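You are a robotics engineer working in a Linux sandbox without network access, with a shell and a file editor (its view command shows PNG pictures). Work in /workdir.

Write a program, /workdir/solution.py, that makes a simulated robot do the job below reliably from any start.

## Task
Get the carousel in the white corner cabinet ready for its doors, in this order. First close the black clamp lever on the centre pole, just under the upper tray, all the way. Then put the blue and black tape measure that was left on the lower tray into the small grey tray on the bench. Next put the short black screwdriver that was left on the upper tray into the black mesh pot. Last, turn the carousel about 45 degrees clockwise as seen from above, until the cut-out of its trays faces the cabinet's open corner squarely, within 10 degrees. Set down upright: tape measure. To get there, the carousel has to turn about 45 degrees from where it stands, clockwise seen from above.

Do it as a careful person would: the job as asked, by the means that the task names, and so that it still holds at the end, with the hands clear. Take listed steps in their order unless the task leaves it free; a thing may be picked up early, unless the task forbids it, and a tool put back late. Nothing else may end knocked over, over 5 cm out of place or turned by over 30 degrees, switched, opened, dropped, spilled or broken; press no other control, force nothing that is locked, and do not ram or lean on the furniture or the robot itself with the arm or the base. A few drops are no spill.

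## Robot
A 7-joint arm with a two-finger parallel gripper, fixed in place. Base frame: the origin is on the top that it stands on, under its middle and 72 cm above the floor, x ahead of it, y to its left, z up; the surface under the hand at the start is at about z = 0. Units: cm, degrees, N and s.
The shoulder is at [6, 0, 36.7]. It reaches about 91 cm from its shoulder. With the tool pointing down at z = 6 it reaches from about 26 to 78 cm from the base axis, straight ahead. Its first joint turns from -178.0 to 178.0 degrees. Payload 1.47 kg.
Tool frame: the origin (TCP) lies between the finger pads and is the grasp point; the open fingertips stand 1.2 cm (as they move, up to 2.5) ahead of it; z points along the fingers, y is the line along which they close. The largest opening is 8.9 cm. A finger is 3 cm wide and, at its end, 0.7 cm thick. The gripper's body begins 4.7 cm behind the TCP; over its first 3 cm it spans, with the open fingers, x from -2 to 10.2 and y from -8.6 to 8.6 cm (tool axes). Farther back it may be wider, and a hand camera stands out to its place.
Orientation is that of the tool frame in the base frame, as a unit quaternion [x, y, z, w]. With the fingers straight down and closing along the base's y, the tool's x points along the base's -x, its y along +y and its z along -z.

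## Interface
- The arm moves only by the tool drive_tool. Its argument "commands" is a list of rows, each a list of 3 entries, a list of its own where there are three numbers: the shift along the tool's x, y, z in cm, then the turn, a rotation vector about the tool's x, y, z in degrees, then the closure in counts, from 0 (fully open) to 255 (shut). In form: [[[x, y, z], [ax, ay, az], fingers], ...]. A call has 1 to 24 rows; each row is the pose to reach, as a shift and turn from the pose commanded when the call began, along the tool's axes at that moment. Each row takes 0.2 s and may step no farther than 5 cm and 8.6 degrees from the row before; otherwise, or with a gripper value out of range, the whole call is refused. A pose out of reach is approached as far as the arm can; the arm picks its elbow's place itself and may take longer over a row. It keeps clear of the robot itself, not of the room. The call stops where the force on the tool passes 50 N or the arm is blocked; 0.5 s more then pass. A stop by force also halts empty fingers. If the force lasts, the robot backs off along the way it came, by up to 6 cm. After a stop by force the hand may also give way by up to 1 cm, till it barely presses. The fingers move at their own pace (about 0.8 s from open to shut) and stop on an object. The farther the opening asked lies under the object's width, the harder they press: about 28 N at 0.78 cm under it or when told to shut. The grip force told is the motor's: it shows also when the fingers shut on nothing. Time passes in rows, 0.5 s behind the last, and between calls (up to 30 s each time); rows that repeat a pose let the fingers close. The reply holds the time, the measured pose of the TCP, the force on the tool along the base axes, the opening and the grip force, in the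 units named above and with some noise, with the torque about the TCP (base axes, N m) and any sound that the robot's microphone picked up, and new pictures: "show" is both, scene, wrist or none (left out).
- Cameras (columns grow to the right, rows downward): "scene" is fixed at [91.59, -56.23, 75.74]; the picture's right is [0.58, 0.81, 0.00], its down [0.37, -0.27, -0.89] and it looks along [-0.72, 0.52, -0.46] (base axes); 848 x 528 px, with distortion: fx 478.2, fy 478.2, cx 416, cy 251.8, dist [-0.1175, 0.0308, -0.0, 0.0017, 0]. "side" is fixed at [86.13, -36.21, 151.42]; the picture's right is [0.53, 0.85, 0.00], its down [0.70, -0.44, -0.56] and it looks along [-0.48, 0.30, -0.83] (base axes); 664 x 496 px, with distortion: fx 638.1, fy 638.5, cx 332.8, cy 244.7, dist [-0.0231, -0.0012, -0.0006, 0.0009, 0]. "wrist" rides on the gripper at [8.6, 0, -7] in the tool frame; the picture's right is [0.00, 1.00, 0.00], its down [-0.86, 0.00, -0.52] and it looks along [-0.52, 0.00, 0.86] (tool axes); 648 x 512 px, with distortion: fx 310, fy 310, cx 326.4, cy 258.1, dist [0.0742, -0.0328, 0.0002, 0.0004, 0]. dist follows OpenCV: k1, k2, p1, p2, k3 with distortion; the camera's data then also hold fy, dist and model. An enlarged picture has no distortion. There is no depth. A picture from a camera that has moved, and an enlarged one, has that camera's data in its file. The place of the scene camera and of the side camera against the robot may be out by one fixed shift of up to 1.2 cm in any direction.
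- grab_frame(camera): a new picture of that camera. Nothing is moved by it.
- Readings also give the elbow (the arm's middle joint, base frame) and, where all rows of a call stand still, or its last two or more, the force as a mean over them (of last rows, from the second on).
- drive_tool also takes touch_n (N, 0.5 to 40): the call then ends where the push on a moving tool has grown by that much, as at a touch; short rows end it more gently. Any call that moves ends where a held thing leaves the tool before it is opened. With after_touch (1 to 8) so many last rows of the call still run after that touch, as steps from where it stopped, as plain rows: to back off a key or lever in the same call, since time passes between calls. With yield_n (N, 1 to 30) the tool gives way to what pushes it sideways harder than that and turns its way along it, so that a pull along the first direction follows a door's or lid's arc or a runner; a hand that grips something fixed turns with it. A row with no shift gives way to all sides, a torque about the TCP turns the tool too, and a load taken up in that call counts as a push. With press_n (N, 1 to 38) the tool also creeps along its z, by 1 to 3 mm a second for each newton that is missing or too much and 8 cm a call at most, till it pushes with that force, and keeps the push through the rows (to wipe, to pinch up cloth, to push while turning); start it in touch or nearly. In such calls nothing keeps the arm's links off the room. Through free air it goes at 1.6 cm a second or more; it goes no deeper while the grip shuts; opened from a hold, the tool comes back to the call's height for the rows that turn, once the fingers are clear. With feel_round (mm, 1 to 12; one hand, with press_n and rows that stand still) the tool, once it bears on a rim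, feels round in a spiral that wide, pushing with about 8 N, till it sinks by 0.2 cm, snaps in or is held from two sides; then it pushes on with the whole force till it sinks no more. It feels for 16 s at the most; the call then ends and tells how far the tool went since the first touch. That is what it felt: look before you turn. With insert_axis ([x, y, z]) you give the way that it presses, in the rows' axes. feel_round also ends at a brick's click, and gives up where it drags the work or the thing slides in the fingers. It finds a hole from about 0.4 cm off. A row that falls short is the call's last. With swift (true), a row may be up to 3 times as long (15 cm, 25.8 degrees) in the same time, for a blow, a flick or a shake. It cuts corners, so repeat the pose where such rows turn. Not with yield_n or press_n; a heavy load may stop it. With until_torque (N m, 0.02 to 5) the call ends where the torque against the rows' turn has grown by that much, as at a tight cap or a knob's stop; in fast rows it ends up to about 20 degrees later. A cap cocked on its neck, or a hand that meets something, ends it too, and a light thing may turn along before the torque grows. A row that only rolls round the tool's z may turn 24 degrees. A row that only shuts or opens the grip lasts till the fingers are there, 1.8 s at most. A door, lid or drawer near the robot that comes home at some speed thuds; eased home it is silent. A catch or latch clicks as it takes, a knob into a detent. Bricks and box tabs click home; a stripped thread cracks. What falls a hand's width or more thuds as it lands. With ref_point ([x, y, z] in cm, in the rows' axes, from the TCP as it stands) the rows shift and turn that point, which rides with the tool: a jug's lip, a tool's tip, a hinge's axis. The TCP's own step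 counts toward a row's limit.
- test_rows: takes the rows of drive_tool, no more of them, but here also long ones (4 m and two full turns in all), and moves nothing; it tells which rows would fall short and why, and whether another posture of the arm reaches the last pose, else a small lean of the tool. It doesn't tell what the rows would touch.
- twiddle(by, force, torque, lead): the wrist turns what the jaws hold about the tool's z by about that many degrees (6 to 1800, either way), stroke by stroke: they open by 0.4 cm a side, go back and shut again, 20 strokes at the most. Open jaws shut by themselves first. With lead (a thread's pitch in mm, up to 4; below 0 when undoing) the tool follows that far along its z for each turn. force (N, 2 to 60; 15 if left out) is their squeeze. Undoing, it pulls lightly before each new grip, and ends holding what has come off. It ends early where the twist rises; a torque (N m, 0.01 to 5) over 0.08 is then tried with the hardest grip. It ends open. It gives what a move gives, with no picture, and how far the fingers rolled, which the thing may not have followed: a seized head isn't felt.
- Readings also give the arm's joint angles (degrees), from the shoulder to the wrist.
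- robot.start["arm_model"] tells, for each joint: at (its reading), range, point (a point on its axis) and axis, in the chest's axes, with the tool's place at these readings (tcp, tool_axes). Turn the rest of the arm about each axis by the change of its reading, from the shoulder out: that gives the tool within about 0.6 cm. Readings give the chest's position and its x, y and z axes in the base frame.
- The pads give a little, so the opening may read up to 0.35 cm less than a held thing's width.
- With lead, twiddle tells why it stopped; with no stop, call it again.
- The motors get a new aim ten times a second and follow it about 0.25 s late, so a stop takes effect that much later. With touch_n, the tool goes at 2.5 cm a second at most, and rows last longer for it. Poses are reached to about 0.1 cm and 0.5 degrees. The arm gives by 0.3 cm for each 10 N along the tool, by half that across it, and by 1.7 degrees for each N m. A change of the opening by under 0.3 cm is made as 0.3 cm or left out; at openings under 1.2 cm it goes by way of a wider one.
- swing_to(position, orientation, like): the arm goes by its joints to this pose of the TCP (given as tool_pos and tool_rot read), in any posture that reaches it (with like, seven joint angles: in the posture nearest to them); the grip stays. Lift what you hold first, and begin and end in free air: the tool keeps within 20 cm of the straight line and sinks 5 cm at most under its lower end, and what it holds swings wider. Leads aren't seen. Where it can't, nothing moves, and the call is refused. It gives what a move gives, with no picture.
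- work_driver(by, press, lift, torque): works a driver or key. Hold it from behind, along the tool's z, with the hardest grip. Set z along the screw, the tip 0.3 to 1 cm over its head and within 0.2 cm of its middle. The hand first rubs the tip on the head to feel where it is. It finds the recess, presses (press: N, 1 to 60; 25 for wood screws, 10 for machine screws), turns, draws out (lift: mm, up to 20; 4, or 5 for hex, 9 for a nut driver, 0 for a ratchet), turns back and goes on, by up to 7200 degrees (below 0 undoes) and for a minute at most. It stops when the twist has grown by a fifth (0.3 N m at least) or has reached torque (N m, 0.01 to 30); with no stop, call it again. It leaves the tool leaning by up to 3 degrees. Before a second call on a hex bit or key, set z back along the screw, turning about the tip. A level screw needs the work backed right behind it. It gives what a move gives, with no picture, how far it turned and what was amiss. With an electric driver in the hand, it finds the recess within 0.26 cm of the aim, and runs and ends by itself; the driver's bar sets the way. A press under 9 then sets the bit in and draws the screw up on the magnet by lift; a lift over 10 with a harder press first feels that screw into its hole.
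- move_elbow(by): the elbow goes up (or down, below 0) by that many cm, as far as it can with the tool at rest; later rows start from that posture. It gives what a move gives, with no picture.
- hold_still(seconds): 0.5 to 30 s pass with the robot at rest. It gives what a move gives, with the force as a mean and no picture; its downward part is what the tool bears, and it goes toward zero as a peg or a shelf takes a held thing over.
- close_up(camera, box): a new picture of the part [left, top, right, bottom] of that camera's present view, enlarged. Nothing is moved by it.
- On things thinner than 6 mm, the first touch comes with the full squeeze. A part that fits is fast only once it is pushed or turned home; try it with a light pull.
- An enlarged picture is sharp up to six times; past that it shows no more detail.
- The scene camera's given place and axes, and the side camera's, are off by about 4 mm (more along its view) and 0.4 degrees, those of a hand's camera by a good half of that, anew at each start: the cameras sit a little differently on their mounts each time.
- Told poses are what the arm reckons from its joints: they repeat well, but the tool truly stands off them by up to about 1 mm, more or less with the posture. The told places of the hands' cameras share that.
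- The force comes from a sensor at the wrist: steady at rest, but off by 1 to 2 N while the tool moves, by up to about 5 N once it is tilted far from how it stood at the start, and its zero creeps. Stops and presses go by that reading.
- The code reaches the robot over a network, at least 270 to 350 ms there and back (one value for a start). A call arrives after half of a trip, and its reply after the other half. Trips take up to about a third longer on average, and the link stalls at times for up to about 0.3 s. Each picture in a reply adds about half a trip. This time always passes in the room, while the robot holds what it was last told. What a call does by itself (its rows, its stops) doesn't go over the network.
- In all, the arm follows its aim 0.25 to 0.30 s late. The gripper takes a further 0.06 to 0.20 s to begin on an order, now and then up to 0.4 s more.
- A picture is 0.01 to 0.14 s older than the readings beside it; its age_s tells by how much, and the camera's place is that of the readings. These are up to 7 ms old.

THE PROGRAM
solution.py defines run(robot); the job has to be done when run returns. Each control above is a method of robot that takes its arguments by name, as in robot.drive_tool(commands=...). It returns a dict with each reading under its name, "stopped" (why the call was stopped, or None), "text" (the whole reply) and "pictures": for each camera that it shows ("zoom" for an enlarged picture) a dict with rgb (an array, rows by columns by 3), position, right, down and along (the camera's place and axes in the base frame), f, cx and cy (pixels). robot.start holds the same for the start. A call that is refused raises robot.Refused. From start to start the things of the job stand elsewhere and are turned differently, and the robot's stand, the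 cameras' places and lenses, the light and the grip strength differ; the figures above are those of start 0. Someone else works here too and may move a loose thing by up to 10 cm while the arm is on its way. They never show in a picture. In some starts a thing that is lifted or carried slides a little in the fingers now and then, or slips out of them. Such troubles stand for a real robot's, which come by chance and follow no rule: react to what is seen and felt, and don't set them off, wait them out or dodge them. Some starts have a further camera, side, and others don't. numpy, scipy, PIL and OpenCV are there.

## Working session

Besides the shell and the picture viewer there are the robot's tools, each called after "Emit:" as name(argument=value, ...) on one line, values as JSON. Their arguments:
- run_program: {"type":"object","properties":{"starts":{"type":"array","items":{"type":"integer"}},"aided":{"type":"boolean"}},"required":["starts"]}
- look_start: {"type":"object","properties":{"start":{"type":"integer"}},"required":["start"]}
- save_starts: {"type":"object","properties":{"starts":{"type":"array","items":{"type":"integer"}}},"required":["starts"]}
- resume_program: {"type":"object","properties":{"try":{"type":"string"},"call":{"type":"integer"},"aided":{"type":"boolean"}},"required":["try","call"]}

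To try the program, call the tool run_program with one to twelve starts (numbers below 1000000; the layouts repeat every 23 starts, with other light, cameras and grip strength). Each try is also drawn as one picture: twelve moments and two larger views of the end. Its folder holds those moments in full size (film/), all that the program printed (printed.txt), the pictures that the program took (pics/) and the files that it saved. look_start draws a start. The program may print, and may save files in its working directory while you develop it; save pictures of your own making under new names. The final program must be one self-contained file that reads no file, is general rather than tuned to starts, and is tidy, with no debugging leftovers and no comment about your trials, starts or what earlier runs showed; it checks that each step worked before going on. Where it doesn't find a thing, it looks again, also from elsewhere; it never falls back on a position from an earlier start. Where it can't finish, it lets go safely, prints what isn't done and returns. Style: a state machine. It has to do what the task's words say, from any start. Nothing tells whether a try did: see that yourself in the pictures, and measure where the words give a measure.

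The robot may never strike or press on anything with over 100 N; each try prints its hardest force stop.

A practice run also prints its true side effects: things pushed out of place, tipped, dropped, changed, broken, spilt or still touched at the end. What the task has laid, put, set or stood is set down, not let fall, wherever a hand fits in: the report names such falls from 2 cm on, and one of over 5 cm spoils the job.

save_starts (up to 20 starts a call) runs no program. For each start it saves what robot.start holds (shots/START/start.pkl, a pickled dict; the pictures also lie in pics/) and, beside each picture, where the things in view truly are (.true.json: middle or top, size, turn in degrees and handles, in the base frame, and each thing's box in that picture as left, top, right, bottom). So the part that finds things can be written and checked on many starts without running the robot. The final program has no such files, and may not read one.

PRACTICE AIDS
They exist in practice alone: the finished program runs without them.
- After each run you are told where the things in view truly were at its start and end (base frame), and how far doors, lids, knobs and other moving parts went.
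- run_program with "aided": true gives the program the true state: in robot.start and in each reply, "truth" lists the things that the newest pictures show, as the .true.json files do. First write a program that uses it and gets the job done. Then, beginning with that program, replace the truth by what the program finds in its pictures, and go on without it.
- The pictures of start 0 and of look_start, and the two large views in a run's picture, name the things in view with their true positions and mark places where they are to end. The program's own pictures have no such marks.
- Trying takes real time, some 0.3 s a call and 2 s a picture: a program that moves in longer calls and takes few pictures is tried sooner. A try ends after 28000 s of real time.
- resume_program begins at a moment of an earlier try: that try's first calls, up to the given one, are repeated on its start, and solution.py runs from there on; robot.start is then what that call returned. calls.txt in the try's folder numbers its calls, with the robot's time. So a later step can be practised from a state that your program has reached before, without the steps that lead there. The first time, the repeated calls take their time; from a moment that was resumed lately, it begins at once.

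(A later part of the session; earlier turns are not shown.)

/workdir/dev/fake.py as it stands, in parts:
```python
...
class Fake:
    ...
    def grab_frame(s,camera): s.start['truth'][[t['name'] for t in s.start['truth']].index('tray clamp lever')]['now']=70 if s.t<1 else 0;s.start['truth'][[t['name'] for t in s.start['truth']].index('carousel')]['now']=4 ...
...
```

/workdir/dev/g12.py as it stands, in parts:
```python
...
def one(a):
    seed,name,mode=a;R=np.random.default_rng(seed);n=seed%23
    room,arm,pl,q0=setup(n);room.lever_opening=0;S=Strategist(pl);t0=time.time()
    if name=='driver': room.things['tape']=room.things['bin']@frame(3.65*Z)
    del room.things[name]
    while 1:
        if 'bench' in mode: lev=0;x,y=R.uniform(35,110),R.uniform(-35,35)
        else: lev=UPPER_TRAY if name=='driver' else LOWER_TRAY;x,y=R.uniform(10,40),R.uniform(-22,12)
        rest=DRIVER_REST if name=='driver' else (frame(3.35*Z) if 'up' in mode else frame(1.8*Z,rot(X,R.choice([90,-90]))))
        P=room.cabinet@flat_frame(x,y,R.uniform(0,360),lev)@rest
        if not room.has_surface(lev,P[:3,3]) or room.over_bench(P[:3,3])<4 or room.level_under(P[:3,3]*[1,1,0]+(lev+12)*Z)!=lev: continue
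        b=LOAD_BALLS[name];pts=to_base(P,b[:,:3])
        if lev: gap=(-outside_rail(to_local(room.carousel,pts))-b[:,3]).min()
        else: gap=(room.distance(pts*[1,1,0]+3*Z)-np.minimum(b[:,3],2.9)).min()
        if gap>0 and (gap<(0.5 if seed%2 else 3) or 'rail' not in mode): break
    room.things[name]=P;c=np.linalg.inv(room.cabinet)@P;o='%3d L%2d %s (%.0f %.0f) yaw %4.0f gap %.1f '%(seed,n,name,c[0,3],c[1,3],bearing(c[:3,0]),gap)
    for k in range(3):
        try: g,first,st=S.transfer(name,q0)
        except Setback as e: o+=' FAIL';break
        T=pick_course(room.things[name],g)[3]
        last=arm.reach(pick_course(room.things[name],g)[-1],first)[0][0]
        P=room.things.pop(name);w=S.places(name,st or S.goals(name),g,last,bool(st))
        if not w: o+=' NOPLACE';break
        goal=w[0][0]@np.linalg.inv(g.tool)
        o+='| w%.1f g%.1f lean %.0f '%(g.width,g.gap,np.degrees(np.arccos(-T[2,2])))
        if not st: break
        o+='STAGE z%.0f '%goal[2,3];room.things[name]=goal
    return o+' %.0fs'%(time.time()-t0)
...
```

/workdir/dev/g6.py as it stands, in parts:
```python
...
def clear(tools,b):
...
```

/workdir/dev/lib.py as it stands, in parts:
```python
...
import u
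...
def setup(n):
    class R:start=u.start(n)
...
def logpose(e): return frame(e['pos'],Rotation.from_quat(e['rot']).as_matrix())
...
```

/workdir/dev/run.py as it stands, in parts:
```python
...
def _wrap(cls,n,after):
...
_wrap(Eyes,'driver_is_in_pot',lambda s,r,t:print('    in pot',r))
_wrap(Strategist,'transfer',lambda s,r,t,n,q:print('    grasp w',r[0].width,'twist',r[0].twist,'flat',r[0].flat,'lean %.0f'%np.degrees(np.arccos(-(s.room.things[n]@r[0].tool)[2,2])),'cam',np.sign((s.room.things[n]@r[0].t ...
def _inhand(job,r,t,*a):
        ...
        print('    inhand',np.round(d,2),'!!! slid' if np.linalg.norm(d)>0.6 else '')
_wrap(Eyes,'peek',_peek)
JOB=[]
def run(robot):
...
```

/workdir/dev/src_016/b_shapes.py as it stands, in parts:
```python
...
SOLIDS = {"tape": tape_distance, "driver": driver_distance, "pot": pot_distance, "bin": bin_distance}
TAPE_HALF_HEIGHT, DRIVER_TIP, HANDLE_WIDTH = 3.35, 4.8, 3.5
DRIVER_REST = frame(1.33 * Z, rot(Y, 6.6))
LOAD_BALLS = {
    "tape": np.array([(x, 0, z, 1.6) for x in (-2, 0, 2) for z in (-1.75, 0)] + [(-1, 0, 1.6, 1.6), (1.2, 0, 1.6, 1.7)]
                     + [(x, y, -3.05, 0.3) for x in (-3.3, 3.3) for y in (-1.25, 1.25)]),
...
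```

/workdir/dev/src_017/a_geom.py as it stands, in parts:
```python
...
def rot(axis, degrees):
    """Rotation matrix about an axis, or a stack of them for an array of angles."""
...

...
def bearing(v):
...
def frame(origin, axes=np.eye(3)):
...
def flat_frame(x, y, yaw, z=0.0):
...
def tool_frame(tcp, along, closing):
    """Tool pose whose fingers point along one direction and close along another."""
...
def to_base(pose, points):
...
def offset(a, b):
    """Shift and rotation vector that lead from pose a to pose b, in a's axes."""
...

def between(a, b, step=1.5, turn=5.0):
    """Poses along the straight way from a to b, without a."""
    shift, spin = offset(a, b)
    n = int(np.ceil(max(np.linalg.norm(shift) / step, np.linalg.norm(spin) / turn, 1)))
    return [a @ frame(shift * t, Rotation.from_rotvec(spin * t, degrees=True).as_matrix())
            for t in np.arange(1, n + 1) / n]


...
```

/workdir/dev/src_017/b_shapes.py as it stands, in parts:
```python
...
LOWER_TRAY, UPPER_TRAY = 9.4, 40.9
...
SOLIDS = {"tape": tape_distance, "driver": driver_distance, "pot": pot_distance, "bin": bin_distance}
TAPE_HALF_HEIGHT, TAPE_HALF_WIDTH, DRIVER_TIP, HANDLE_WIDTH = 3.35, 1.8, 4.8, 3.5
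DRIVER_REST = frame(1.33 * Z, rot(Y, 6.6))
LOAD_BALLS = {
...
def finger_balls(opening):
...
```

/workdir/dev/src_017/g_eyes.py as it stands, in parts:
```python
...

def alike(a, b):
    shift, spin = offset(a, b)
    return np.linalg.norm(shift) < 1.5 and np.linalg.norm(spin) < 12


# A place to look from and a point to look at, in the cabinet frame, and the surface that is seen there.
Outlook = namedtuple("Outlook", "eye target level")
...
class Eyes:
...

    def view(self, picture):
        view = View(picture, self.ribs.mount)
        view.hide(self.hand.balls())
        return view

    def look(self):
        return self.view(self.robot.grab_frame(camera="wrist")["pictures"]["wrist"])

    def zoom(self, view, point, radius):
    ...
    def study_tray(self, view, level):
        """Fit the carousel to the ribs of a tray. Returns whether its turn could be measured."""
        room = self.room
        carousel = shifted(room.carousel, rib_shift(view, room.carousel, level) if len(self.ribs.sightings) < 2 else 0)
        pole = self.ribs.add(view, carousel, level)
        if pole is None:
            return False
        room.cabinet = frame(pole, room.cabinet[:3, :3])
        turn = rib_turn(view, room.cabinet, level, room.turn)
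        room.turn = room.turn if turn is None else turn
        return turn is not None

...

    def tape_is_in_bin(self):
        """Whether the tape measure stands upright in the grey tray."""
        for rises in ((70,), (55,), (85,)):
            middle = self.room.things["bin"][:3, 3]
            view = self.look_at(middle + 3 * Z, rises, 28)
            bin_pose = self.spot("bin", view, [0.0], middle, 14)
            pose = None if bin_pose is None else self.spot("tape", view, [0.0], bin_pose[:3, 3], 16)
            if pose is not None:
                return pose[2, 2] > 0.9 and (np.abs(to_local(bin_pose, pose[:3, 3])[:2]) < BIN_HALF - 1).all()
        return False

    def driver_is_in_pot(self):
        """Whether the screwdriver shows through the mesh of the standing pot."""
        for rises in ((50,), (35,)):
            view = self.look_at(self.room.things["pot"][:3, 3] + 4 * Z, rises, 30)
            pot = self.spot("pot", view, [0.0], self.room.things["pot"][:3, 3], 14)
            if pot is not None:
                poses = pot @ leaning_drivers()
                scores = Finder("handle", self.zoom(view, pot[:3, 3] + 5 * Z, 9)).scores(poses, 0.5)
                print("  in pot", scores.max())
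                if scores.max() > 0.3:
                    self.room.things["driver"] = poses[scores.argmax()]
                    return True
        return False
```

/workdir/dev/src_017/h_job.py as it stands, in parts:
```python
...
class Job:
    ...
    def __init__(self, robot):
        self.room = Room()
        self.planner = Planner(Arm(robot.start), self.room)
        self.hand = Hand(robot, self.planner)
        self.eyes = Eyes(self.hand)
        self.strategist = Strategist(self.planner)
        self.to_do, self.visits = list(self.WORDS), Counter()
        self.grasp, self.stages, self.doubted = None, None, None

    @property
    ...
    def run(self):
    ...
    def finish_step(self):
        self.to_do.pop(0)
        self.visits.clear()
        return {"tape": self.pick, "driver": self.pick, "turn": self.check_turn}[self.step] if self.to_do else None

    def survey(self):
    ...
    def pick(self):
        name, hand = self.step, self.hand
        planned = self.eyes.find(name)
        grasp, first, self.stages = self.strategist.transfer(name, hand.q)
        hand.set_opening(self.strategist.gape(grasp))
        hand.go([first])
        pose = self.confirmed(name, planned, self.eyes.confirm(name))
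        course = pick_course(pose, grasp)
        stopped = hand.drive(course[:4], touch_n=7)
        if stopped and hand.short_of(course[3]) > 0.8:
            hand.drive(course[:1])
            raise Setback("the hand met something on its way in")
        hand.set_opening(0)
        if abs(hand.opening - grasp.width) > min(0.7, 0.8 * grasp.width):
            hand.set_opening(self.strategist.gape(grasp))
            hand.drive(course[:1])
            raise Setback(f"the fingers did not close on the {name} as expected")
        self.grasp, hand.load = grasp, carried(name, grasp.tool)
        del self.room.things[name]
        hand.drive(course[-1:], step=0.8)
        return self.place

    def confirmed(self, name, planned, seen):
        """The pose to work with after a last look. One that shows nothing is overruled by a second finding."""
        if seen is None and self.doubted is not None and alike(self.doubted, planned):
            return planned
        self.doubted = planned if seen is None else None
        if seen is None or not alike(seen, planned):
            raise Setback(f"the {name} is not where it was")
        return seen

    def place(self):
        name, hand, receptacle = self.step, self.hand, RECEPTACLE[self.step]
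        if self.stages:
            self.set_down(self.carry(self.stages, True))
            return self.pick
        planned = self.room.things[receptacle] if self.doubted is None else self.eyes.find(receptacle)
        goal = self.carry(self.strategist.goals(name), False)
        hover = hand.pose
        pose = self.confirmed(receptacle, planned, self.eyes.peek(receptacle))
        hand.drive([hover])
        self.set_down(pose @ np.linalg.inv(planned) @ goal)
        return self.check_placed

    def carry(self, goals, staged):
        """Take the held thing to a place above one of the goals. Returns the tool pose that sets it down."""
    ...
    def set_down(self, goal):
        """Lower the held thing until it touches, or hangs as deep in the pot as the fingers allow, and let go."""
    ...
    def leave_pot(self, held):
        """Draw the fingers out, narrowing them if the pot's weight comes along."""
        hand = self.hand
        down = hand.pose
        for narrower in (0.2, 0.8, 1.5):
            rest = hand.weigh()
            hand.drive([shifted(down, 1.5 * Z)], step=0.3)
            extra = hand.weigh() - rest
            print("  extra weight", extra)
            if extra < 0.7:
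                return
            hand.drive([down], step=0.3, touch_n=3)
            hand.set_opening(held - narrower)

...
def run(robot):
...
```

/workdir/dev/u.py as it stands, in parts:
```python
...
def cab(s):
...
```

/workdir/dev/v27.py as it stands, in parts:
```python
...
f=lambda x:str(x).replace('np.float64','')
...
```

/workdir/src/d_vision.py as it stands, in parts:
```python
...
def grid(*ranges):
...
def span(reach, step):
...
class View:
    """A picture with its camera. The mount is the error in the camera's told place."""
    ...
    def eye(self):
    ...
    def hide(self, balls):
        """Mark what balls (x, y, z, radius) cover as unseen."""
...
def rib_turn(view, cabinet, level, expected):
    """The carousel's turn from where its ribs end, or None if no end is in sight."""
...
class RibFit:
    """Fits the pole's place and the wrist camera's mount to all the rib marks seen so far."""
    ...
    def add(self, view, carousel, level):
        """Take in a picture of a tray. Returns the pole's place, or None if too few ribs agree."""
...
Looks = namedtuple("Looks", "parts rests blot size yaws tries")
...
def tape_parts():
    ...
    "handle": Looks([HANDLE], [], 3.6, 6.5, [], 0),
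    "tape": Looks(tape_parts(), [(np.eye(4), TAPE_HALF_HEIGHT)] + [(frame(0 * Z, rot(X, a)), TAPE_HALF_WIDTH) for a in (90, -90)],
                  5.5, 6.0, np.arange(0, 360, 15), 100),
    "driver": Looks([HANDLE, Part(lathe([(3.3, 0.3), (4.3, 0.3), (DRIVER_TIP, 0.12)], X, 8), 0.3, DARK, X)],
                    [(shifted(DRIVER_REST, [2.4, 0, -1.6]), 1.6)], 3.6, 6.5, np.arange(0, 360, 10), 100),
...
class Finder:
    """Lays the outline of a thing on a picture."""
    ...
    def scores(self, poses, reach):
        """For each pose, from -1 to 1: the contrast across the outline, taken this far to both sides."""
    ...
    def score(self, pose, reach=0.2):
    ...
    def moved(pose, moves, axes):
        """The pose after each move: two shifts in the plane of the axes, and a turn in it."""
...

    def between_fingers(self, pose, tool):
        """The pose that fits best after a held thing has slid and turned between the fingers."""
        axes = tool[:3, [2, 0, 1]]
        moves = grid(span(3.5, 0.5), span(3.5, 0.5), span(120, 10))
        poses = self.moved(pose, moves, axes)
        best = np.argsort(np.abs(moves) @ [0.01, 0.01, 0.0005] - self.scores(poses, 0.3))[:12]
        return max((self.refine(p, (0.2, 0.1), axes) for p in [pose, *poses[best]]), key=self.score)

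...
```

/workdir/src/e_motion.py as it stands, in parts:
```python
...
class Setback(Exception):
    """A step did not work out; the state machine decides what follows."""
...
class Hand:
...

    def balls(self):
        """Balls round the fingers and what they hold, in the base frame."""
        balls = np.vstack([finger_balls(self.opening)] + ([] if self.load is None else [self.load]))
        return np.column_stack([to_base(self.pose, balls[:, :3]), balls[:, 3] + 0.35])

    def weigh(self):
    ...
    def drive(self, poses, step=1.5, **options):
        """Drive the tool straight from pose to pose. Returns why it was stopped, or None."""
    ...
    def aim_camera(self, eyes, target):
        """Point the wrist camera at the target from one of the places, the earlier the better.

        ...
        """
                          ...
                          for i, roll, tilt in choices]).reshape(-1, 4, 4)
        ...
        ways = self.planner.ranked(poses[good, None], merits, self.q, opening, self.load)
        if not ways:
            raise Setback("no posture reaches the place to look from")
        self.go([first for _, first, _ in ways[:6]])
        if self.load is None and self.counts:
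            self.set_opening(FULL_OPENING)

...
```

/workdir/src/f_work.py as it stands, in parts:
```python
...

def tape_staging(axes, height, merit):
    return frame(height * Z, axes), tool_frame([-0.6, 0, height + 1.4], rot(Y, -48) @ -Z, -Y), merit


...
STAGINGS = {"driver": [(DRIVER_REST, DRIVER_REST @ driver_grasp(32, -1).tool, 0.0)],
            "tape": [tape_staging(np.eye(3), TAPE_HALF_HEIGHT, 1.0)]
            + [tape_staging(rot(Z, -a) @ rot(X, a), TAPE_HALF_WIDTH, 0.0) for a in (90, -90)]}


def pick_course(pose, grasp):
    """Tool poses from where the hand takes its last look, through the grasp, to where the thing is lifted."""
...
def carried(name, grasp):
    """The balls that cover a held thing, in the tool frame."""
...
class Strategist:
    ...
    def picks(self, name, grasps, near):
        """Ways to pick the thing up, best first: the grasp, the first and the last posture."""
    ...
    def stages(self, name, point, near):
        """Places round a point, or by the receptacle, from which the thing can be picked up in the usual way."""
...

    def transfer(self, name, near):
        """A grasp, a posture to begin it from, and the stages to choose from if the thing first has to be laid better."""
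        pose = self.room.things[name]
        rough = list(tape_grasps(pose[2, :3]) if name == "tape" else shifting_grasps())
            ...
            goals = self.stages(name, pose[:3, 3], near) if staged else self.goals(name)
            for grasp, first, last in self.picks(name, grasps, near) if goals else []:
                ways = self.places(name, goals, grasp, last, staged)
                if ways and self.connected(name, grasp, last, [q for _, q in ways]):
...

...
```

View /workdir/m.png

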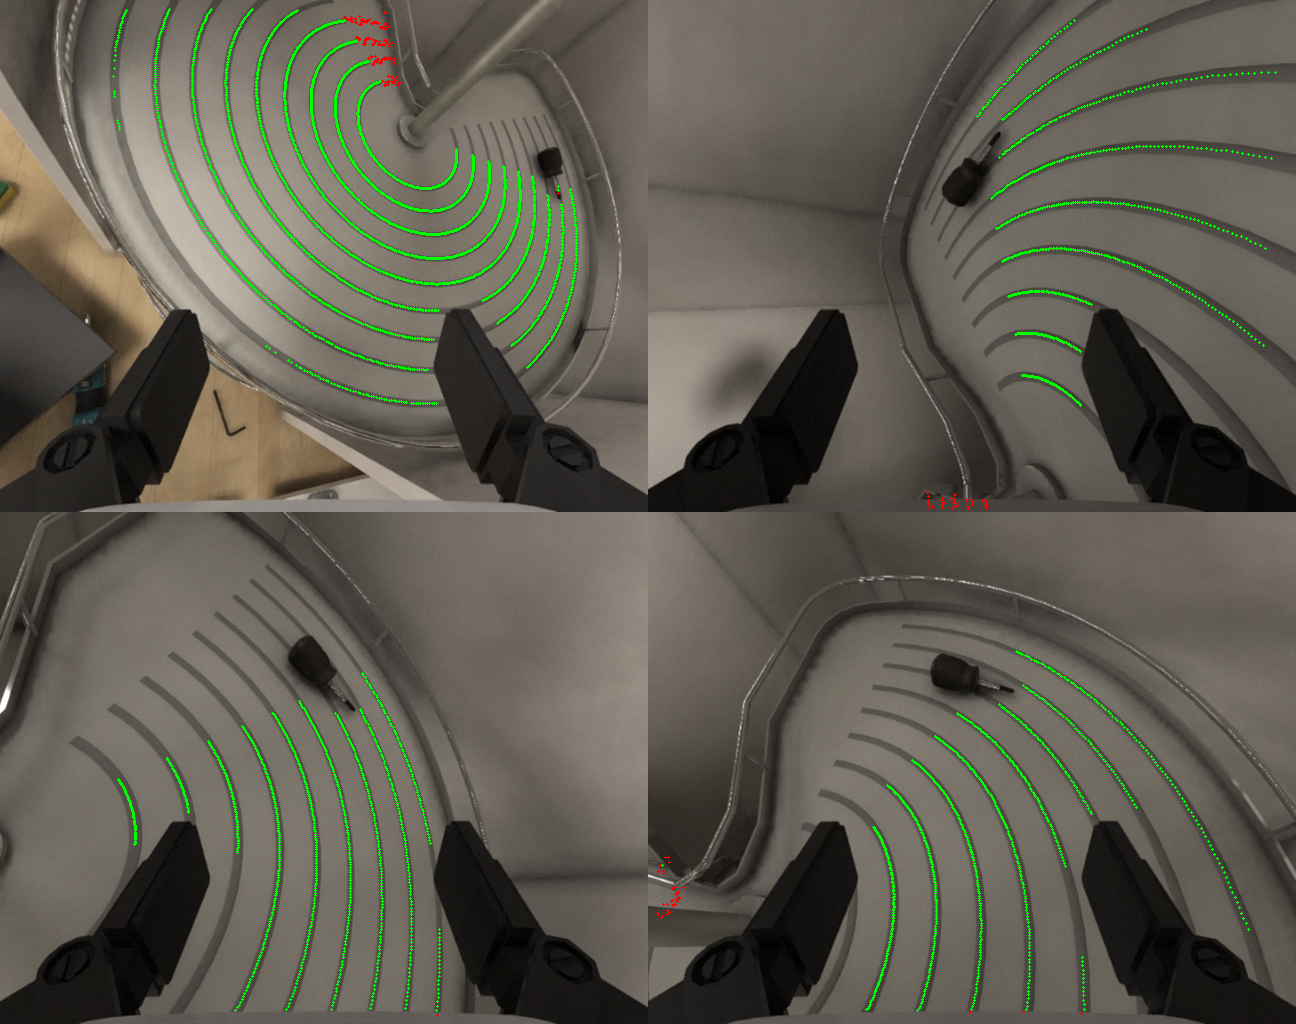

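```bash
cd /workdir/dev; grep -c "study False" ../runs/01[67]_start*/full.txt; grep -A1 "study" ../runs/017_start3/full.txt | grep -v '^--' | cut -c1-130 | head -30; cat > /tmp/a.py <<'E'
import sys;sys.path.insert(0,'/workdir/dev')
from lib import *
np.set_printoptions(precision=2,suppress=True,linewidth=200)
for r in ('../runs/017_start3','../runs/017_start4'):
    L=pickle.load(open(r+'/log.pkl','rb'));n=int(r.split('start')[1]);room,arm,pl,q0=setup(n%23);R=RibFit();cab=room.cabinet
    for i,e in enumerate(L[:26]):
        if e['cam']!='wrist' or e['tag'].startswith(('confirm','peek','find pot','find bin','tape_is')): continue
        T={t['name']:t for t in e['truth']}
        v=View(e['pic'],R.mount);tool=logpose(e);B=finger_balls(e['w']);v.hide(np.column_stack([to_base(tool,B[:,:3]),B[:,3]+0.35]))
        level=LOWER_TRAY if v.eye[2]<40 else UPPER_TRAY
        pole=R.add(v,cab@flat_frame(0,0,45),level)
        if pole is not None: cab=frame(pole,cab[:3,:3])
        print(i,e['tag'],level,pole,R.error,rib_turn(v,cab,level,45))
E
OMP_NUM_THREADS=1 python /tmp/a.py
```

```text
../runs/016_start1/full.txt:2
../runs/016_start10/full.txt:3
../runs/016_start12/full.txt:3
../runs/016_start2/full.txt:1
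../runs/016_start3/full.txt:6
../runs/016_start5/full.txt:3
../runs/017_start12/full.txt:1
../runs/017_start13/full.txt:1
../runs/017_start14/full.txt:0
../runs/017_start2/full.txt:1
../runs/017_start3/full.txt:5
../runs/017_start4/full.txt:2
../runs/017_start6/full.txt:2
../runs/017_start8/full.txt:1
    study False
    cab [21.42 69.8 ] yaw -90.34 turn 45.00 mount [0. 0. 0. 0. 0. 0.] true [21.2, 69.3] 45.0
    study True
    cab [21.23 69.32] yaw -90.34 turn 45.00 mount [-0.    0.    0.03 -0.34  0.02 -0.03] true [21.2, 69.3] 45.0
    study True
    cab [20.86 69.52] yaw -90.34 turn 45.50 mount [ 0.09 -0.15  0.21 -0.08  0.08 -0.33] true [21.2, 69.3] 45.0
    study True
    cab [20.98 69.48] yaw -89.34 turn 44.50 mount [ 0.03 -0.12  0.18 -0.18  0.09 -0.22] true [21.2, 69.3] 45.0
    study True
    cab [20.97 69.51] yaw -89.34 turn 44.25 mount [ 0.02 -0.11  0.23 -0.15  0.13 -0.27] true [21.2, 69.3] 45.0
    study True
    cab [20.97 69.51] yaw -89.84 turn 44.75 mount [ 0.01 -0.11  0.24 -0.15  0.15 -0.29] true [21.2, 69.3] 45.0
    study True
    cab [20.98 69.5 ] yaw -89.84 turn 44.75 mount [-0.01 -0.11  0.25 -0.15  0.17 -0.29] true [21.2, 69.3] 45.0
    study False
    cab [20.98 69.5 ] yaw -89.84 turn 44.75 mount [-0.01 -0.11  0.25 -0.15  0.17 -0.29] true [21.2, 69.3] 39.8
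    study False
    cab [20.98 69.5 ] yaw -89.84 turn 44.75 mount [-0.01 -0.11  0.25 -0.15  0.17 -0.29] true [21.2, 69.3] 39.8
    study False
    cab [20.98 69.5 ] yaw -89.84 turn 44.75 mount [-0.01 -0.11  0.25 -0.15  0.17 -0.29] true [21.2, 69.3] 39.7
    study False
    cab [20.98 69.5 ] yaw -89.84 turn 44.75 mount [-0.01 -0.11  0.25 -0.15  0.17 -0.29] true [21.2, 69.3] 41.8
    study True
    cab [20.97 69.5 ] yaw -89.84 turn 39.50 mount [-0.   -0.11  0.26 -0.15  0.15 -0.28] true [21.2, 69.3] 39.9
    study True
    cab [20.97 69.5 ] yaw -89.84 turn 39.50 mount [ 0.03 -0.12  0.26 -0.15  0.13 -0.3 ] true [21.2, 69.3] 39.9
    study True
    cab [20.98 69.49] yaw -89.84 turn -0.25 mount [ 0.03 -0.14  0.24 -0.2   0.12 -0.3 ] true [21.2, 69.3] -0.1
0  40.9 None [0. 0. 0. 0. 0. 0.] None
3  40.9 [21.23 69.32  0.  ] [-0.    0.    0.04 -0.34  0.03 -0.03] 44.5
4  40.9 [20.85 69.54  0.  ] [ 0.1  -0.15  0.22 -0.06  0.08 -0.35] 45.0
5 find driver 40.9 [20.98 69.48  0.  ] [ 0.03 -0.12  0.18 -0.18  0.09 -0.22] 45.5
11 find tape 9.4 [20.97 69.51  0.  ] [ 0.02 -0.11  0.23 -0.15  0.13 -0.27] 45.0
13 measure_lever  9.4 [20.97 69.51  0.  ] [ 0.01 -0.11  0.24 -0.14  0.15 -0.29] 45.0
14 measure_lever  9.4 [20.98 69.5   0.  ] [-0.01 -0.11  0.25 -0.15  0.17 -0.29] 44.75
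16 measure_lever  9.4 None [-0.01 -0.11  0.25 -0.15  0.17 -0.29] 39.75
18 find tape 9.4 None [-0.01 -0.11  0.25 -0.15  0.17 -0.29] 39.75
21 find tape 9.4 None [-0.01 -0.11  0.25 -0.15  0.17 -0.29] 39.5
24 find tape 9.4 None [-0.01 -0.11  0.25 -0.15  0.17 -0.29] 41.5
0  40.9 [21.5 69.4  0. ] [ 0.   -0.    0.05 -0.    0.08  0.04] 45.0
3  40.9 [21.36 69.4   0.  ] [-0.12 -0.    0.06  0.05  0.26 -0.13] 45.0
4  40.9 [21.36 69.41  0.  ] [-0.11 -0.03  0.08  0.03  0.25 -0.09] 45.0
5 find driver 40.9 [21.31 69.35  0.  ] [-0.08 -0.13  0.02 -0.    0.19 -0.07] 45.0
11 find tape 9.4 [21.3  69.33  0.  ] [-0.07 -0.16 -0.01 -0.03  0.17 -0.06] 45.0
13 measure_lever  9.4 [21.3  69.33  0.  ] [-0.06 -0.17 -0.01 -0.04  0.15 -0.05] 45.0
14 measure_lever  9.4 [21.31 69.32  0.  ] [-0.08 -0.17 -0.02 -0.05  0.16 -0.04] 44.25
16 measure_lever  9.4 None [-0.08 -0.17 -0.02 -0.05  0.16 -0.04] 44.5
18 find tape 9.4 None [-0.08 -0.17 -0.02 -0.05  0.16 -0.04] 44.5
```

```bash
cd /workdir; python - <<'E'
def sub(p,*pairs):
    s=open(p).read()
    for a,b in pairs:
        assert s.count(a)==1,(p,a,s.count(a));s=s.replace(a,b)
    open(p,'w').write(s)
sub('src/g_eyes.py',
('''        if pole is None:
            return False
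        room.cabinet = frame(pole, room.cabinet[:3, :3])
        turn = rib_turn(view, room.cabinet, level, room.turn)
''','''        if pole is not None:
            room.cabinet = frame(pole, room.cabinet[:3, :3])
        turn = rib_turn(view, room.cabinet, level, room.turn) if self.ribs.sightings else None
'''),
('''    def view(self, picture):
        view = View(picture, self.ribs.mount)
        view.hide(self.hand.balls())
        return view

    def look(self):
        return self.view(self.robot.grab_frame(camera="wrist")["pictures"]["wrist"])
''','''    def view(self, picture, hide_load=True):
        view = View(picture, self.ribs.mount)
        view.hide(self.hand.balls(hide_load))
        return view

    def look(self, hide_load=True):
        return self.view(self.robot.grab_frame(camera="wrist")["pictures"]["wrist"], hide_load)
'''),
('''    def tape_is_in_bin(self):''','''    def changed_grasp(self, name, grasp):
        """The tool's pose on the held thing if that has clearly slid or turned between the fingers, else None."""
        finder, tool = Finder(name, self.look(hide_load=False)), self.hand.pose
        pose, axes = tool @ np.linalg.inv(grasp), tool[:3, [2, 0, 1]]
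        unchanged = finder.scores(finder.moved(pose, grid(span(0.6, 0.3), span(0.6, 0.3), span(6, 3)), axes), 0.2).max()
        pose = finder.search_plane(pose, axes)
        return np.linalg.inv(pose) @ tool if finder.score(pose) > max(0.5, unchanged + 0.2) else None

    def tape_is_in_bin(self):'''),
('''                print("  in pot", scores.max())
''',''))
sub('src/d_vision.py',
('''    def between_fingers(self, pose, tool):
        """The pose that fits best after a held thing has slid and turned between the fingers."""
        axes = tool[:3, [2, 0, 1]]
''','''    def search_plane(self, pose, axes):
        """The best fit among the poses that are a little shifted, and far turned, in the plane of the axes."""
'''),
('''    "tape": Looks(tape_parts(), [(np.eye(4), TAPE_HALF_HEIGHT)] + [(frame(0 * Z, rot(X, a)), TAPE_HALF_WIDTH) for a in (90, -90)],
                  5.5, 6.0, np.arange(0, 360, 15), 100),
''','''    "tape": Looks(tape_parts(), [(frame(0 * Z, axes), height) for axes, height in TAPE_STANCES], 5.5, 6.0,
                  np.arange(0, 360, 15), 100),
'''))
sub('src/b_shapes.py',
('''TAPE_HALF_HEIGHT, TAPE_HALF_WIDTH, DRIVER_TIP, HANDLE_WIDTH = 3.35, 1.8, 4.8, 3.5
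''','''TAPE_HALF_HEIGHT, DRIVER_TIP, HANDLE_WIDTH = 3.35, 4.8, 3.5
# How the tape measure can rest, with the height of its middle: upright, on either side, on its back or its front.
TAPE_STANCES = [(np.eye(3), TAPE_HALF_HEIGHT), (rot(X, 90), 1.8), (rot(X, -90), 1.8), (rot(Y, -98), 3.55), (rot(Y, 90), 3.5)]
'''))
sub('src/e_motion.py',
('''    def balls(self):
        """Balls round the fingers and what they hold, in the base frame."""
        balls = np.vstack([finger_balls(self.opening)] + ([] if self.load is None else [self.load]))
''','''    def balls(self, with_load):
        """Balls round the fingers, and round what they hold, in the base frame."""
        balls = np.vstack([finger_balls(self.opening)] + ([self.load] if with_load and self.load is not None else []))
'''))
sub('src/f_work.py',
('''def tape_staging(axes, height, merit):
    return frame(height * Z, axes), tool_frame([-0.6, 0, height + 1.4], rot(Y, -48) @ -Z, -Y), merit
''','''def tape_staging(axes, height):
    """The tape measure in a stance, its base or its face to the side."""
    axes = rot(Z, 90 * axes[2, 1]) @ axes
    return frame(height * Z, axes), tool_frame([-0.6, 0, height + 1.4], rot(Y, -48) @ -Z, -Y), float(axes[2, 2] > 0.9)
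'''),
('''            "tape": [tape_staging(np.eye(3), TAPE_HALF_HEIGHT, 1.0)]
            + [tape_staging(rot(Z, -a) @ rot(X, a), TAPE_HALF_WIDTH, 0.0) for a in (90, -90)]}
''','''            "tape": [tape_staging(*stance) for stance in TAPE_STANCES]}
'''),
('''    def transfer(self, name, near):
        """A grasp, a posture to begin it from, and the stages to choose from if the thing first has to be laid better."""
''','''    def transfer(self, name, near, failed):
        """A grasp, a posture to begin it from, and the stages to choose from if the thing first has to be laid better."""
'''),
('''            for grasp, first, last in self.picks(name, grasps, near) if goals else []:
''','''            for grasp, first, last in self.picks(name, [distrusted(g, failed) for g in grasps], near) if goals else []:
'''),
('''def tape_staging(''','''def distrusted(grasp, failed):
    """The grasp, with less merit for what it has in common with those that failed."""
    common = sum((grasp.width == f.width and grasp.twist == f.twist) + alike(grasp.tool, f.tool) for f in failed)
    return grasp._replace(merit=grasp.merit - 1.5 * common)


def tape_staging('''))
sub('src/g_eyes.py',('''def alike(a, b):
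    shift, spin = offset(a, b)
    return np.linalg.norm(shift) < 1.5 and np.linalg.norm(spin) < 12


''',''))
sub('src/a_geom.py',('''def between(a, b''','''def alike(a, b):
    shift, spin = offset(a, b)
    return np.linalg.norm(shift) < 1.5 and np.linalg.norm(spin) < 12


def between(a, b'''))
sub('src/h_job.py',
('''        self.grasp, self.stages, self.doubted = None, None, None
''','''        self.grasp, self.stages, self.doubted, self.failed_grasps = None, None, None, []
'''),
('''        self.visits.clear()
''','''        self.visits.clear()
        self.failed_grasps.clear()
'''),
('''self.strategist.transfer(name, hand.q)''','''self.strategist.transfer(name, hand.q, self.failed_grasps)'''),
('''        course = pick_course(pose, grasp)
        stopped''','''        course = pick_course(pose, grasp)
        self.failed_grasps.append(grasp)
        stopped'''),
('''        self.grasp, hand.load = grasp, carried(name, grasp.tool)
        del self.room.things[name]
''','''        self.hold(self.failed_grasps.pop())
        del self.room.things[name]
'''),
('''    def confirmed(self''','''    def hold(self, grasp):
        self.grasp, self.hand.load = grasp, carried(self.step, grasp.tool)

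    def check_hold(self):
        tool = self.eyes.changed_grasp(self.step, self.grasp.tool)
        if tool is not None:
            self.hold(self.grasp._replace(tool=tool))
            raise Setback(f"the {self.step} has slid between the fingers")

    def confirmed(self'''),
('''            self.set_down(self.carry(self.stages, True))
            return self.pick
''','''            goal = self.carry(self.stages, True)
            self.check_hold()
            self.set_down(goal)
            return self.pick
'''),
('''        hand.drive([hover])
''','''        self.check_hold()
        hand.drive([hover])
'''),
('''        if not ways:
            raise Setback(f"no way was found to set the {self.step} down")
''','''        if not ways:
            if self.visits["place"] > 2:
                self.stages = self.strategist.stages(self.step, self.hand.pose[:3, 3], self.hand.q)
            raise Setback(f"no way was found to set the {self.step} down")
'''),
('''            extra = hand.weigh() - rest
            print("  extra weight", extra)
            if extra < 0.7:
''','''            if hand.weigh() - rest < 0.7:
'''))
sub('dev/run.py',('lambda s,r,t,n,q:print','lambda s,r,t,n,q,f:print'),
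("_wrap(Eyes,'peek',_peek)","_wrap(Eyes,'peek',_peek)\n_wrap(Eyes,'changed_grasp',lambda s,r,t,n,g:print('    changed',None if r is None else np.round(np.hstack(offset(g,r)),1)))"))
E
sed -i 's/S.transfer(name,q0)/S.transfer(name,q0,[])/' dev/g8.py dev/g12.py dev/g9.py; grep -n "TAPE_HALF_WIDTH\|balls()" src/*.py dev/g12.py dev/v27.py; python - <<'E'
import sys;sys.path.insert(0,'/workdir/dev')
from lib import *
for a in (90,-90): print(np.allclose(rot(Z,-a)@rot(X,a), rot(Z,90*rot(X,a)[2,1])@rot(X,a)), rot(X,a)[2,1])
E
cat dev/g12.py
```

```text
False 1.0
False -1.0
import os
from lib import *
from multiprocessing import Pool
cv2.setNumThreads(1)
def one(a):
    seed,name,mode=a;R=np.random.default_rng(seed);n=seed%23
    room,arm,pl,q0=setup(n);room.lever_opening=0;S=Strategist(pl);t0=time.time()
    if name=='driver': room.things['tape']=room.things['bin']@frame(3.65*Z)
    del room.things[name]
    while 1:
        if 'bench' in mode: lev=0;x,y=R.uniform(35,110),R.uniform(-35,35)
        else: lev=UPPER_TRAY if name=='driver' else LOWER_TRAY;x,y=R.uniform(10,40),R.uniform(-22,12)
        rest=DRIVER_REST if name=='driver' else (frame(3.35*Z) if 'up' in mode else frame(1.8*Z,rot(X,R.choice([90,-90]))))
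        P=room.cabinet@flat_frame(x,y,R.uniform(0,360),lev)@rest
        if not room.has_surface(lev,P[:3,3]) or room.over_bench(P[:3,3])<4 or room.level_under(P[:3,3]*[1,1,0]+(lev+12)*Z)!=lev: continue
        b=LOAD_BALLS[name];pts=to_base(P,b[:,:3])
        if lev: gap=(-outside_rail(to_local(room.carousel,pts))-b[:,3]).min()
        else: gap=(room.distance(pts*[1,1,0]+3*Z)-np.minimum(b[:,3],2.9)).min()
        if gap>0 and (gap<(0.5 if seed%2 else 3) or 'rail' not in mode): break
    room.things[name]=P;c=np.linalg.inv(room.cabinet)@P;o='%3d L%2d %s (%.0f %.0f) yaw %4.0f gap %.1f '%(seed,n,name,c[0,3],c[1,3],bearing(c[:3,0]),gap)
    for k in range(3):
        try: g,first,st=S.transfer(name,q0,[])
        except Setback as e: o+=' FAIL';break
        T=pick_course(room.things[name],g)[3]
        last=arm.reach(pick_course(room.things[name],g)[-1],first)[0][0]
        P=room.things.pop(name);w=S.places(name,st or S.goals(name),g,last,bool(st))
        if not w: o+=' NOPLACE';break
        goal=w[0][0]@np.linalg.inv(g.tool)
        o+='| w%.1f g%.1f lean %.0f '%(g.width,g.gap,np.degrees(np.arccos(-T[2,2])))
        if not st: break
        o+='STAGE z%.0f '%goal[2,3];room.things[name]=goal
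    return o+' %.0fs'%(time.time()-t0)
if __name__=='__main__':
    res=list(Pool(2).imap(one,[(s,sys.argv[1],sys.argv[2]) for s in eval(sys.argv[3])]))
    for r in res:
        if 'FAIL' in r or 'NOPL' in r or len(sys.argv)>4 or r.count('STAGE')>1: print(r)
    print(Counter(' '.join(w for w in r.split() if w[0]=='w' or w in('FAIL','NOPLACE') or w[0]=='z') for r in res), max(float(r.split()[-1][:-1]) for r in res))
```

```bash
cd /workdir; cat > dev/ed.py <<'E'
def sub(p,*pairs):
    p='/workdir/'+p;s=open(p).read()
    for a,b in pairs:
        assert s.count(a)==1,(p,a,s.count(a));s=s.replace(a,b)
    open(p,'w').write(s)
E
cd dev; python - <<'E'
from ed import sub
sub('src/f_work.py',('''    """The tape measure in a stance, its base or its face to the side."""
    axes = rot(Z, 90 * axes[2, 1]) @ axes
''','''    """The tape measure in a stance; if it lies, its top is towards the hand."""
    axes = rot(Z, 180 - bearing(axes[:, 2])) @ axes
'''))
sub('dev/g12.py',("else frame(1.8*Z,rot(X,R.choice([90,-90]))))","else frame(3.55*Z,rot(Y,R.choice([-98,90]))) if 'back' in mode else frame(1.8*Z,rot(X,R.choice([90,-90]))))"))
E
OMP_NUM_THREADS=1 timeout 280 python v27.py tape | tail -12 | cut -c1-200; cd ..; bash dev/mk.sh run.py
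```

```text
(no output)
```

Emit:
run_program(starts=[4,12,3,14], aided=true)

```text
start 4: the program ran to its end; ended at 286 s after 148 calls; force stops 0; side effects: none; picture: runs/020_start4/film.png
truly, at the start (base frame, cm): tray clamp lever middle [14.2, 63.0, 30.8], turned to 70.0 degrees (shut 0.0, open 70.0); tape measure middle [10.1, 45.4, 12.7], turned 169.0 degrees; grey fittings tray top [35.0, -33.1, 0.3], turned -145.0 degrees; stubby screwdriver middle [11.9, 53.2, 42.6], turned 104.0 degrees; pen pot middle [18.3, -22.3, 4.9], turned -67.0 degrees; carousel middle [18.8, 71.3, 16.2], turned to 45.0 degrees (shut 0.0, open 360.0); upper left door holder middle [24.1, 48.3, 82.1], turned to 18.0 degrees (shut 0.0, open 19.0); upper carousel tray middle [18.0, 72.5, 40.0], slid to -7.0 (shut 0.0, open 12.0)
truly, at the end (base frame, cm): tray clamp lever middle [16.7, 69.5, 31.4], turned to 0.0 degrees (shut 0.0, open 70.0); tape measure middle [36.6, -35.1, 3.7], turned 36.0 degrees; stubby screwdriver middle [18.3, -22.1, 3.8], turned -141.0 degrees; pen pot middle [18.5, -22.2, 4.9], turned -67.0 degrees; carousel middle [21.0, 72.4, 16.2], turned to 0.2 degrees (shut 0.0, open 360.0); upper left door holder middle [8.2, 51.7, 82.1], turned to 0.3 degrees (shut 0.0, open 19.0); upper right door holder middle [34.3, 51.8, 82.1], turned to 0.3 degrees (shut 0.0, open 19.0)
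truly, parts that move: tray clamp lever turns from 0 (shut) to 70 (open) degrees: 70 at the start, -0 to 70 on the way, 0 at the end; carousel turns from 0 (shut) to 360 (open) degrees: 45 at the start, 0.2 to 45 on the way, 0.2 at the end; upper left door holder turns from 0 (shut) to 19 (open) degrees: 18 at the start, 0.3 to 18 on the way, 0.3 at the end; upper carousel tray slides from 0 (shut) to 120 (open) mm: -70 at the start, -70 to -70 on the way, -70 at the end; upper right door holder turns from 0 (shut) to 19 (open) degrees: 18 at the start, 0.3 to 18 on the way, 0.3 at the end; screwdriver reverse button slides from 0 (shut) to 3 (open) mm: -0 at the start, -0 to -0 on the way, -0 at the end; lower left door holder turns from 0 (shut) to 19 (open) degrees: 18 at the start, 0.3 to 18 on the way, 0.3 at the end; screwdriver forward button slides from 0 (shut) to 3 (open) mm: -0 at the start, -0 to -0 on the way, -0 at the end
    inhand [-0.68  0.02  0.23] !!! slid
The job is done.

start 12: the program ran to its end; ended at 289 s after 143 calls; force stops 0; side effects: none; picture: runs/020_start12/film.png
truly, at the start (base frame, cm): tray clamp lever middle [14.2, 63.0, 30.8], turned to 70.0 degrees (shut 0.0, open 70.0); tape measure middle [14.1, 56.3, 12.7], turned 178.0 degrees; grey fittings tray top [28.8, -38.2, 0.3], turned 69.0 degrees; stubby screwdriver middle [6.4, 42.9, 42.6], turned 167.0 degrees; pen pot middle [14.6, -21.1, 4.9], turned -68.0 degrees; carousel middle [18.9, 71.3, 16.2], turned to 45.0 degrees (shut 0.0, open 360.0)
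truly, at the end (base frame, cm): tray clamp lever middle [16.7, 69.5, 31.4], turned to 0.0 degrees (shut 0.0, open 70.0); tape measure middle [31.5, -38.2, 3.7], turned 70.0 degrees; stubby screwdriver middle [14.3, -20.4, 5.2], turned -62.0 degrees; pen pot middle [14.6, -21.1, 4.9], turned -68.0 degrees; carousel middle [21.0, 72.4, 16.2], turned to 0.1 degrees (shut 0.0, open 360.0); upper left door holder middle [8.2, 51.7, 82.1], turned to 0.1 degrees (shut 0.0, open 19.0); upper right door holder middle [34.3, 51.7, 82.1], turned to 0.1 degrees (shut 0.0, open 19.0)
truly, parts that move: tray clamp lever turns from 0 (shut) to 70 (open) degrees: 70 at the start, -0 to 70 on the way, 0 at the end; carousel turns from 0 (shut) to 360 (open) degrees: 45 at the start, 0.1 to 45 on the way, 0.1 at the end; upper left door holder turns from 0 (shut) to 19 (open) degrees: 18 at the start, 0.1 to 18 on the way, 0.1 at the end; upper carousel tray slides from 0 (shut) to 120 (open) mm: -70 at the start, -70 to -70 on the way, -70 at the end; screwdriver reverse button slides from 0 (shut) to 3 (open) mm: -0 at the start, -0 to -0 on the way, -0 at the end; lower left door holder turns from 0 (shut) to 19 (open) degrees: 18 at the start, 0.1 to 18 on the way, 0.1 at the end; screwdriver forward button slides from 0 (shut) to 3 (open) mm: -0 at the start, -0 to -0 on the way, -0 at the end; screwdriver bit holder turns from 0 (shut) to 360 (open) degrees: 0 at the start, 0 to 0 on the way, 0 at the end
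    inhand [0.29 0.06 0.74] !!! slid
The job is done.

start 3: the program ran to its end; ended at 306 s after 159 calls; force stops 1, the hardest at 50 N; side effects: none; picture: runs/020_start3/film.png
truly, at the start (base frame, cm): tray clamp lever middle [14.2, 63.0, 30.8], turned to 70.0 degrees (shut 0.0, open 70.0); tape measure middle [7.9, 37.8, 12.7], turned 74.0 degrees; grey fittings tray top [32.5, -36.6, 0.3], turned 107.0 degrees; stubby screwdriver middle [19.4, 51.6, 42.6], turned 70.0 degrees; pen pot middle [19.0, -20.0, 4.9], turned 139.0 degrees; carousel middle [18.9, 71.3, 16.2], turned to 45.0 degrees (shut 0.0, open 360.0)
truly, at the end (base frame, cm): tray clamp lever middle [16.7, 69.5, 31.4], turned to 0.0 degrees (shut 0.0, open 70.0); tape measure middle [32.6, -36.4, 3.7], turned -73.0 degrees; grey fittings tray top [32.5, -36.6, 0.3], turned 107.0 degrees; stubby screwdriver middle [18.5, -19.5, 5.2], turned -36.0 degrees; pen pot middle [19.0, -20.0, 4.9], turned 139.0 degrees; carousel middle [21.0, 72.4, 16.2], turned to -0.1 degrees (shut 0.0, open 360.0)
truly, parts that move: tray clamp lever turns from 0 (shut) to 70 (open) degrees: 70 at the start, 0 to 70 on the way, 0 at the end; carousel turns from 0 (shut) to 360 (open) degrees: 45 at the start, -0.3 to 45.1 on the way, -0.1 at the end; upper left door holder turns from 0 (shut) to 19 (open) degrees: 18 at the start, 0.2 to 18 on the way, 0.2 at the end; upper carousel tray slides from 0 (shut) to 120 (open) mm: -70 at the start, -70 to -70 on the way, -70 at the end; screwdriver reverse button slides from 0 (shut) to 3 (open) mm: -0 at the start, -0 to -0 on the way, -0 at the end; screwdriver forward button slides from 0 (shut) to 3 (open) mm: -0 at the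 start, -0 to -0 on the way, -0 at the end; lower left door holder turns from 0 (shut) to 19 (open) degrees: 18 at the start, 0.2 to 18 on the way, 0.2 at the end; screwdriver bit holder turns from 0 (shut) to 360 (open) degrees: 0 at the start, 0 to 0 on the way, 0 at the end
  setback: the hand met something on its way in
The job is done.

start 14: the program ran to its end; ended at 398 s after 204 calls; force stops 0; side effects: none; picture: runs/020_start14/film.png
truly, at the start (base frame, cm): tray clamp lever middle [54.6, 39.5, 30.8], turned to 70.0 degrees (shut 0.0, open 70.0); tape measure middle [40.8, 25.3, 12.7], turned 117.0 degrees; grey fittings tray top [4.3, -44.1, 0.3], turned 27.0 degrees; stubby screwdriver middle [43.0, 33.0, 42.6], turned -170.0 degrees; pen pot middle [4.7, -22.3, 4.9], turned -160.0 degrees; carousel middle [63.8, 42.1, 16.2], turned to 45.0 degrees (shut 0.0, open 360.0); upper left door holder middle [51.2, 22.0, 82.1], turned to 18.0 degrees (shut 0.0, open 19.0)
truly, at the end (base frame, cm): tray clamp lever middle [61.0, 42.3, 31.4], turned to 0.0 degrees (shut 0.0, open 70.0); tape measure middle [4.8, -44.2, 3.7], turned -3.0 degrees; grey fittings tray top [4.3, -44.1, 0.3], turned 27.0 degrees; stubby screwdriver middle [4.2, -21.4, 5.2], turned -67.0 degrees; pen pot middle [4.7, -22.3, 4.9], turned -160.0 degrees; carousel middle [66.0, 41.3, 16.2], turned to 0.1 degrees (shut 0.0, open 360.0); upper left door holder middle [42.3, 35.8, 82.1], turned to 0.2 degrees (shut 0.0, open 19.0); upper right door holder middle [60.8, 17.3, 82.1], turned to 0.2 degrees (shut 0.0, open 19.0)
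truly, parts that move: tray clamp lever turns from 0 (shut) to 70 (open) degrees: 70 at the start, 0 to 70 on the way, 0 at the end; carousel turns from 0 (shut) to 360 (open) degrees: 45 at the start, 0.1 to 45 on the way, 0.1 at the end; upper left door holder turns from 0 (shut) to 19 (open) degrees: 18 at the start, 0.2 to 18 on the way, 0.2 at the end; upper carousel tray slides from 0 (shut) to 120 (open) mm: -70 at the start, -70 to -70 on the way, -70 at the end; screwdriver reverse button slides from 0 (shut) to 3 (open) mm: -0 at the start, -0 to -0 on the way, -0 at the end; lower left door holder turns from 0 (shut) to 19 (open) degrees: 18 at the start, 0.2 to 18 on the way, 0.2 at the end; screwdriver bit holder turns from 0 (shut) to 360 (open) degrees: 0 at the start, 0 to 0 on the way, 0 at the end; lower right door holder turns from 0 (shut) to 19 (open) degrees: 18 at the start, 18 to 18 on the way, 18 at the end
  setback: the driver is not where it was
  #122 REFUSED swing_to it found no way there; nothing moved
  setback: swing_to was refused: it found no way there; nothing moved
The job is done.
```

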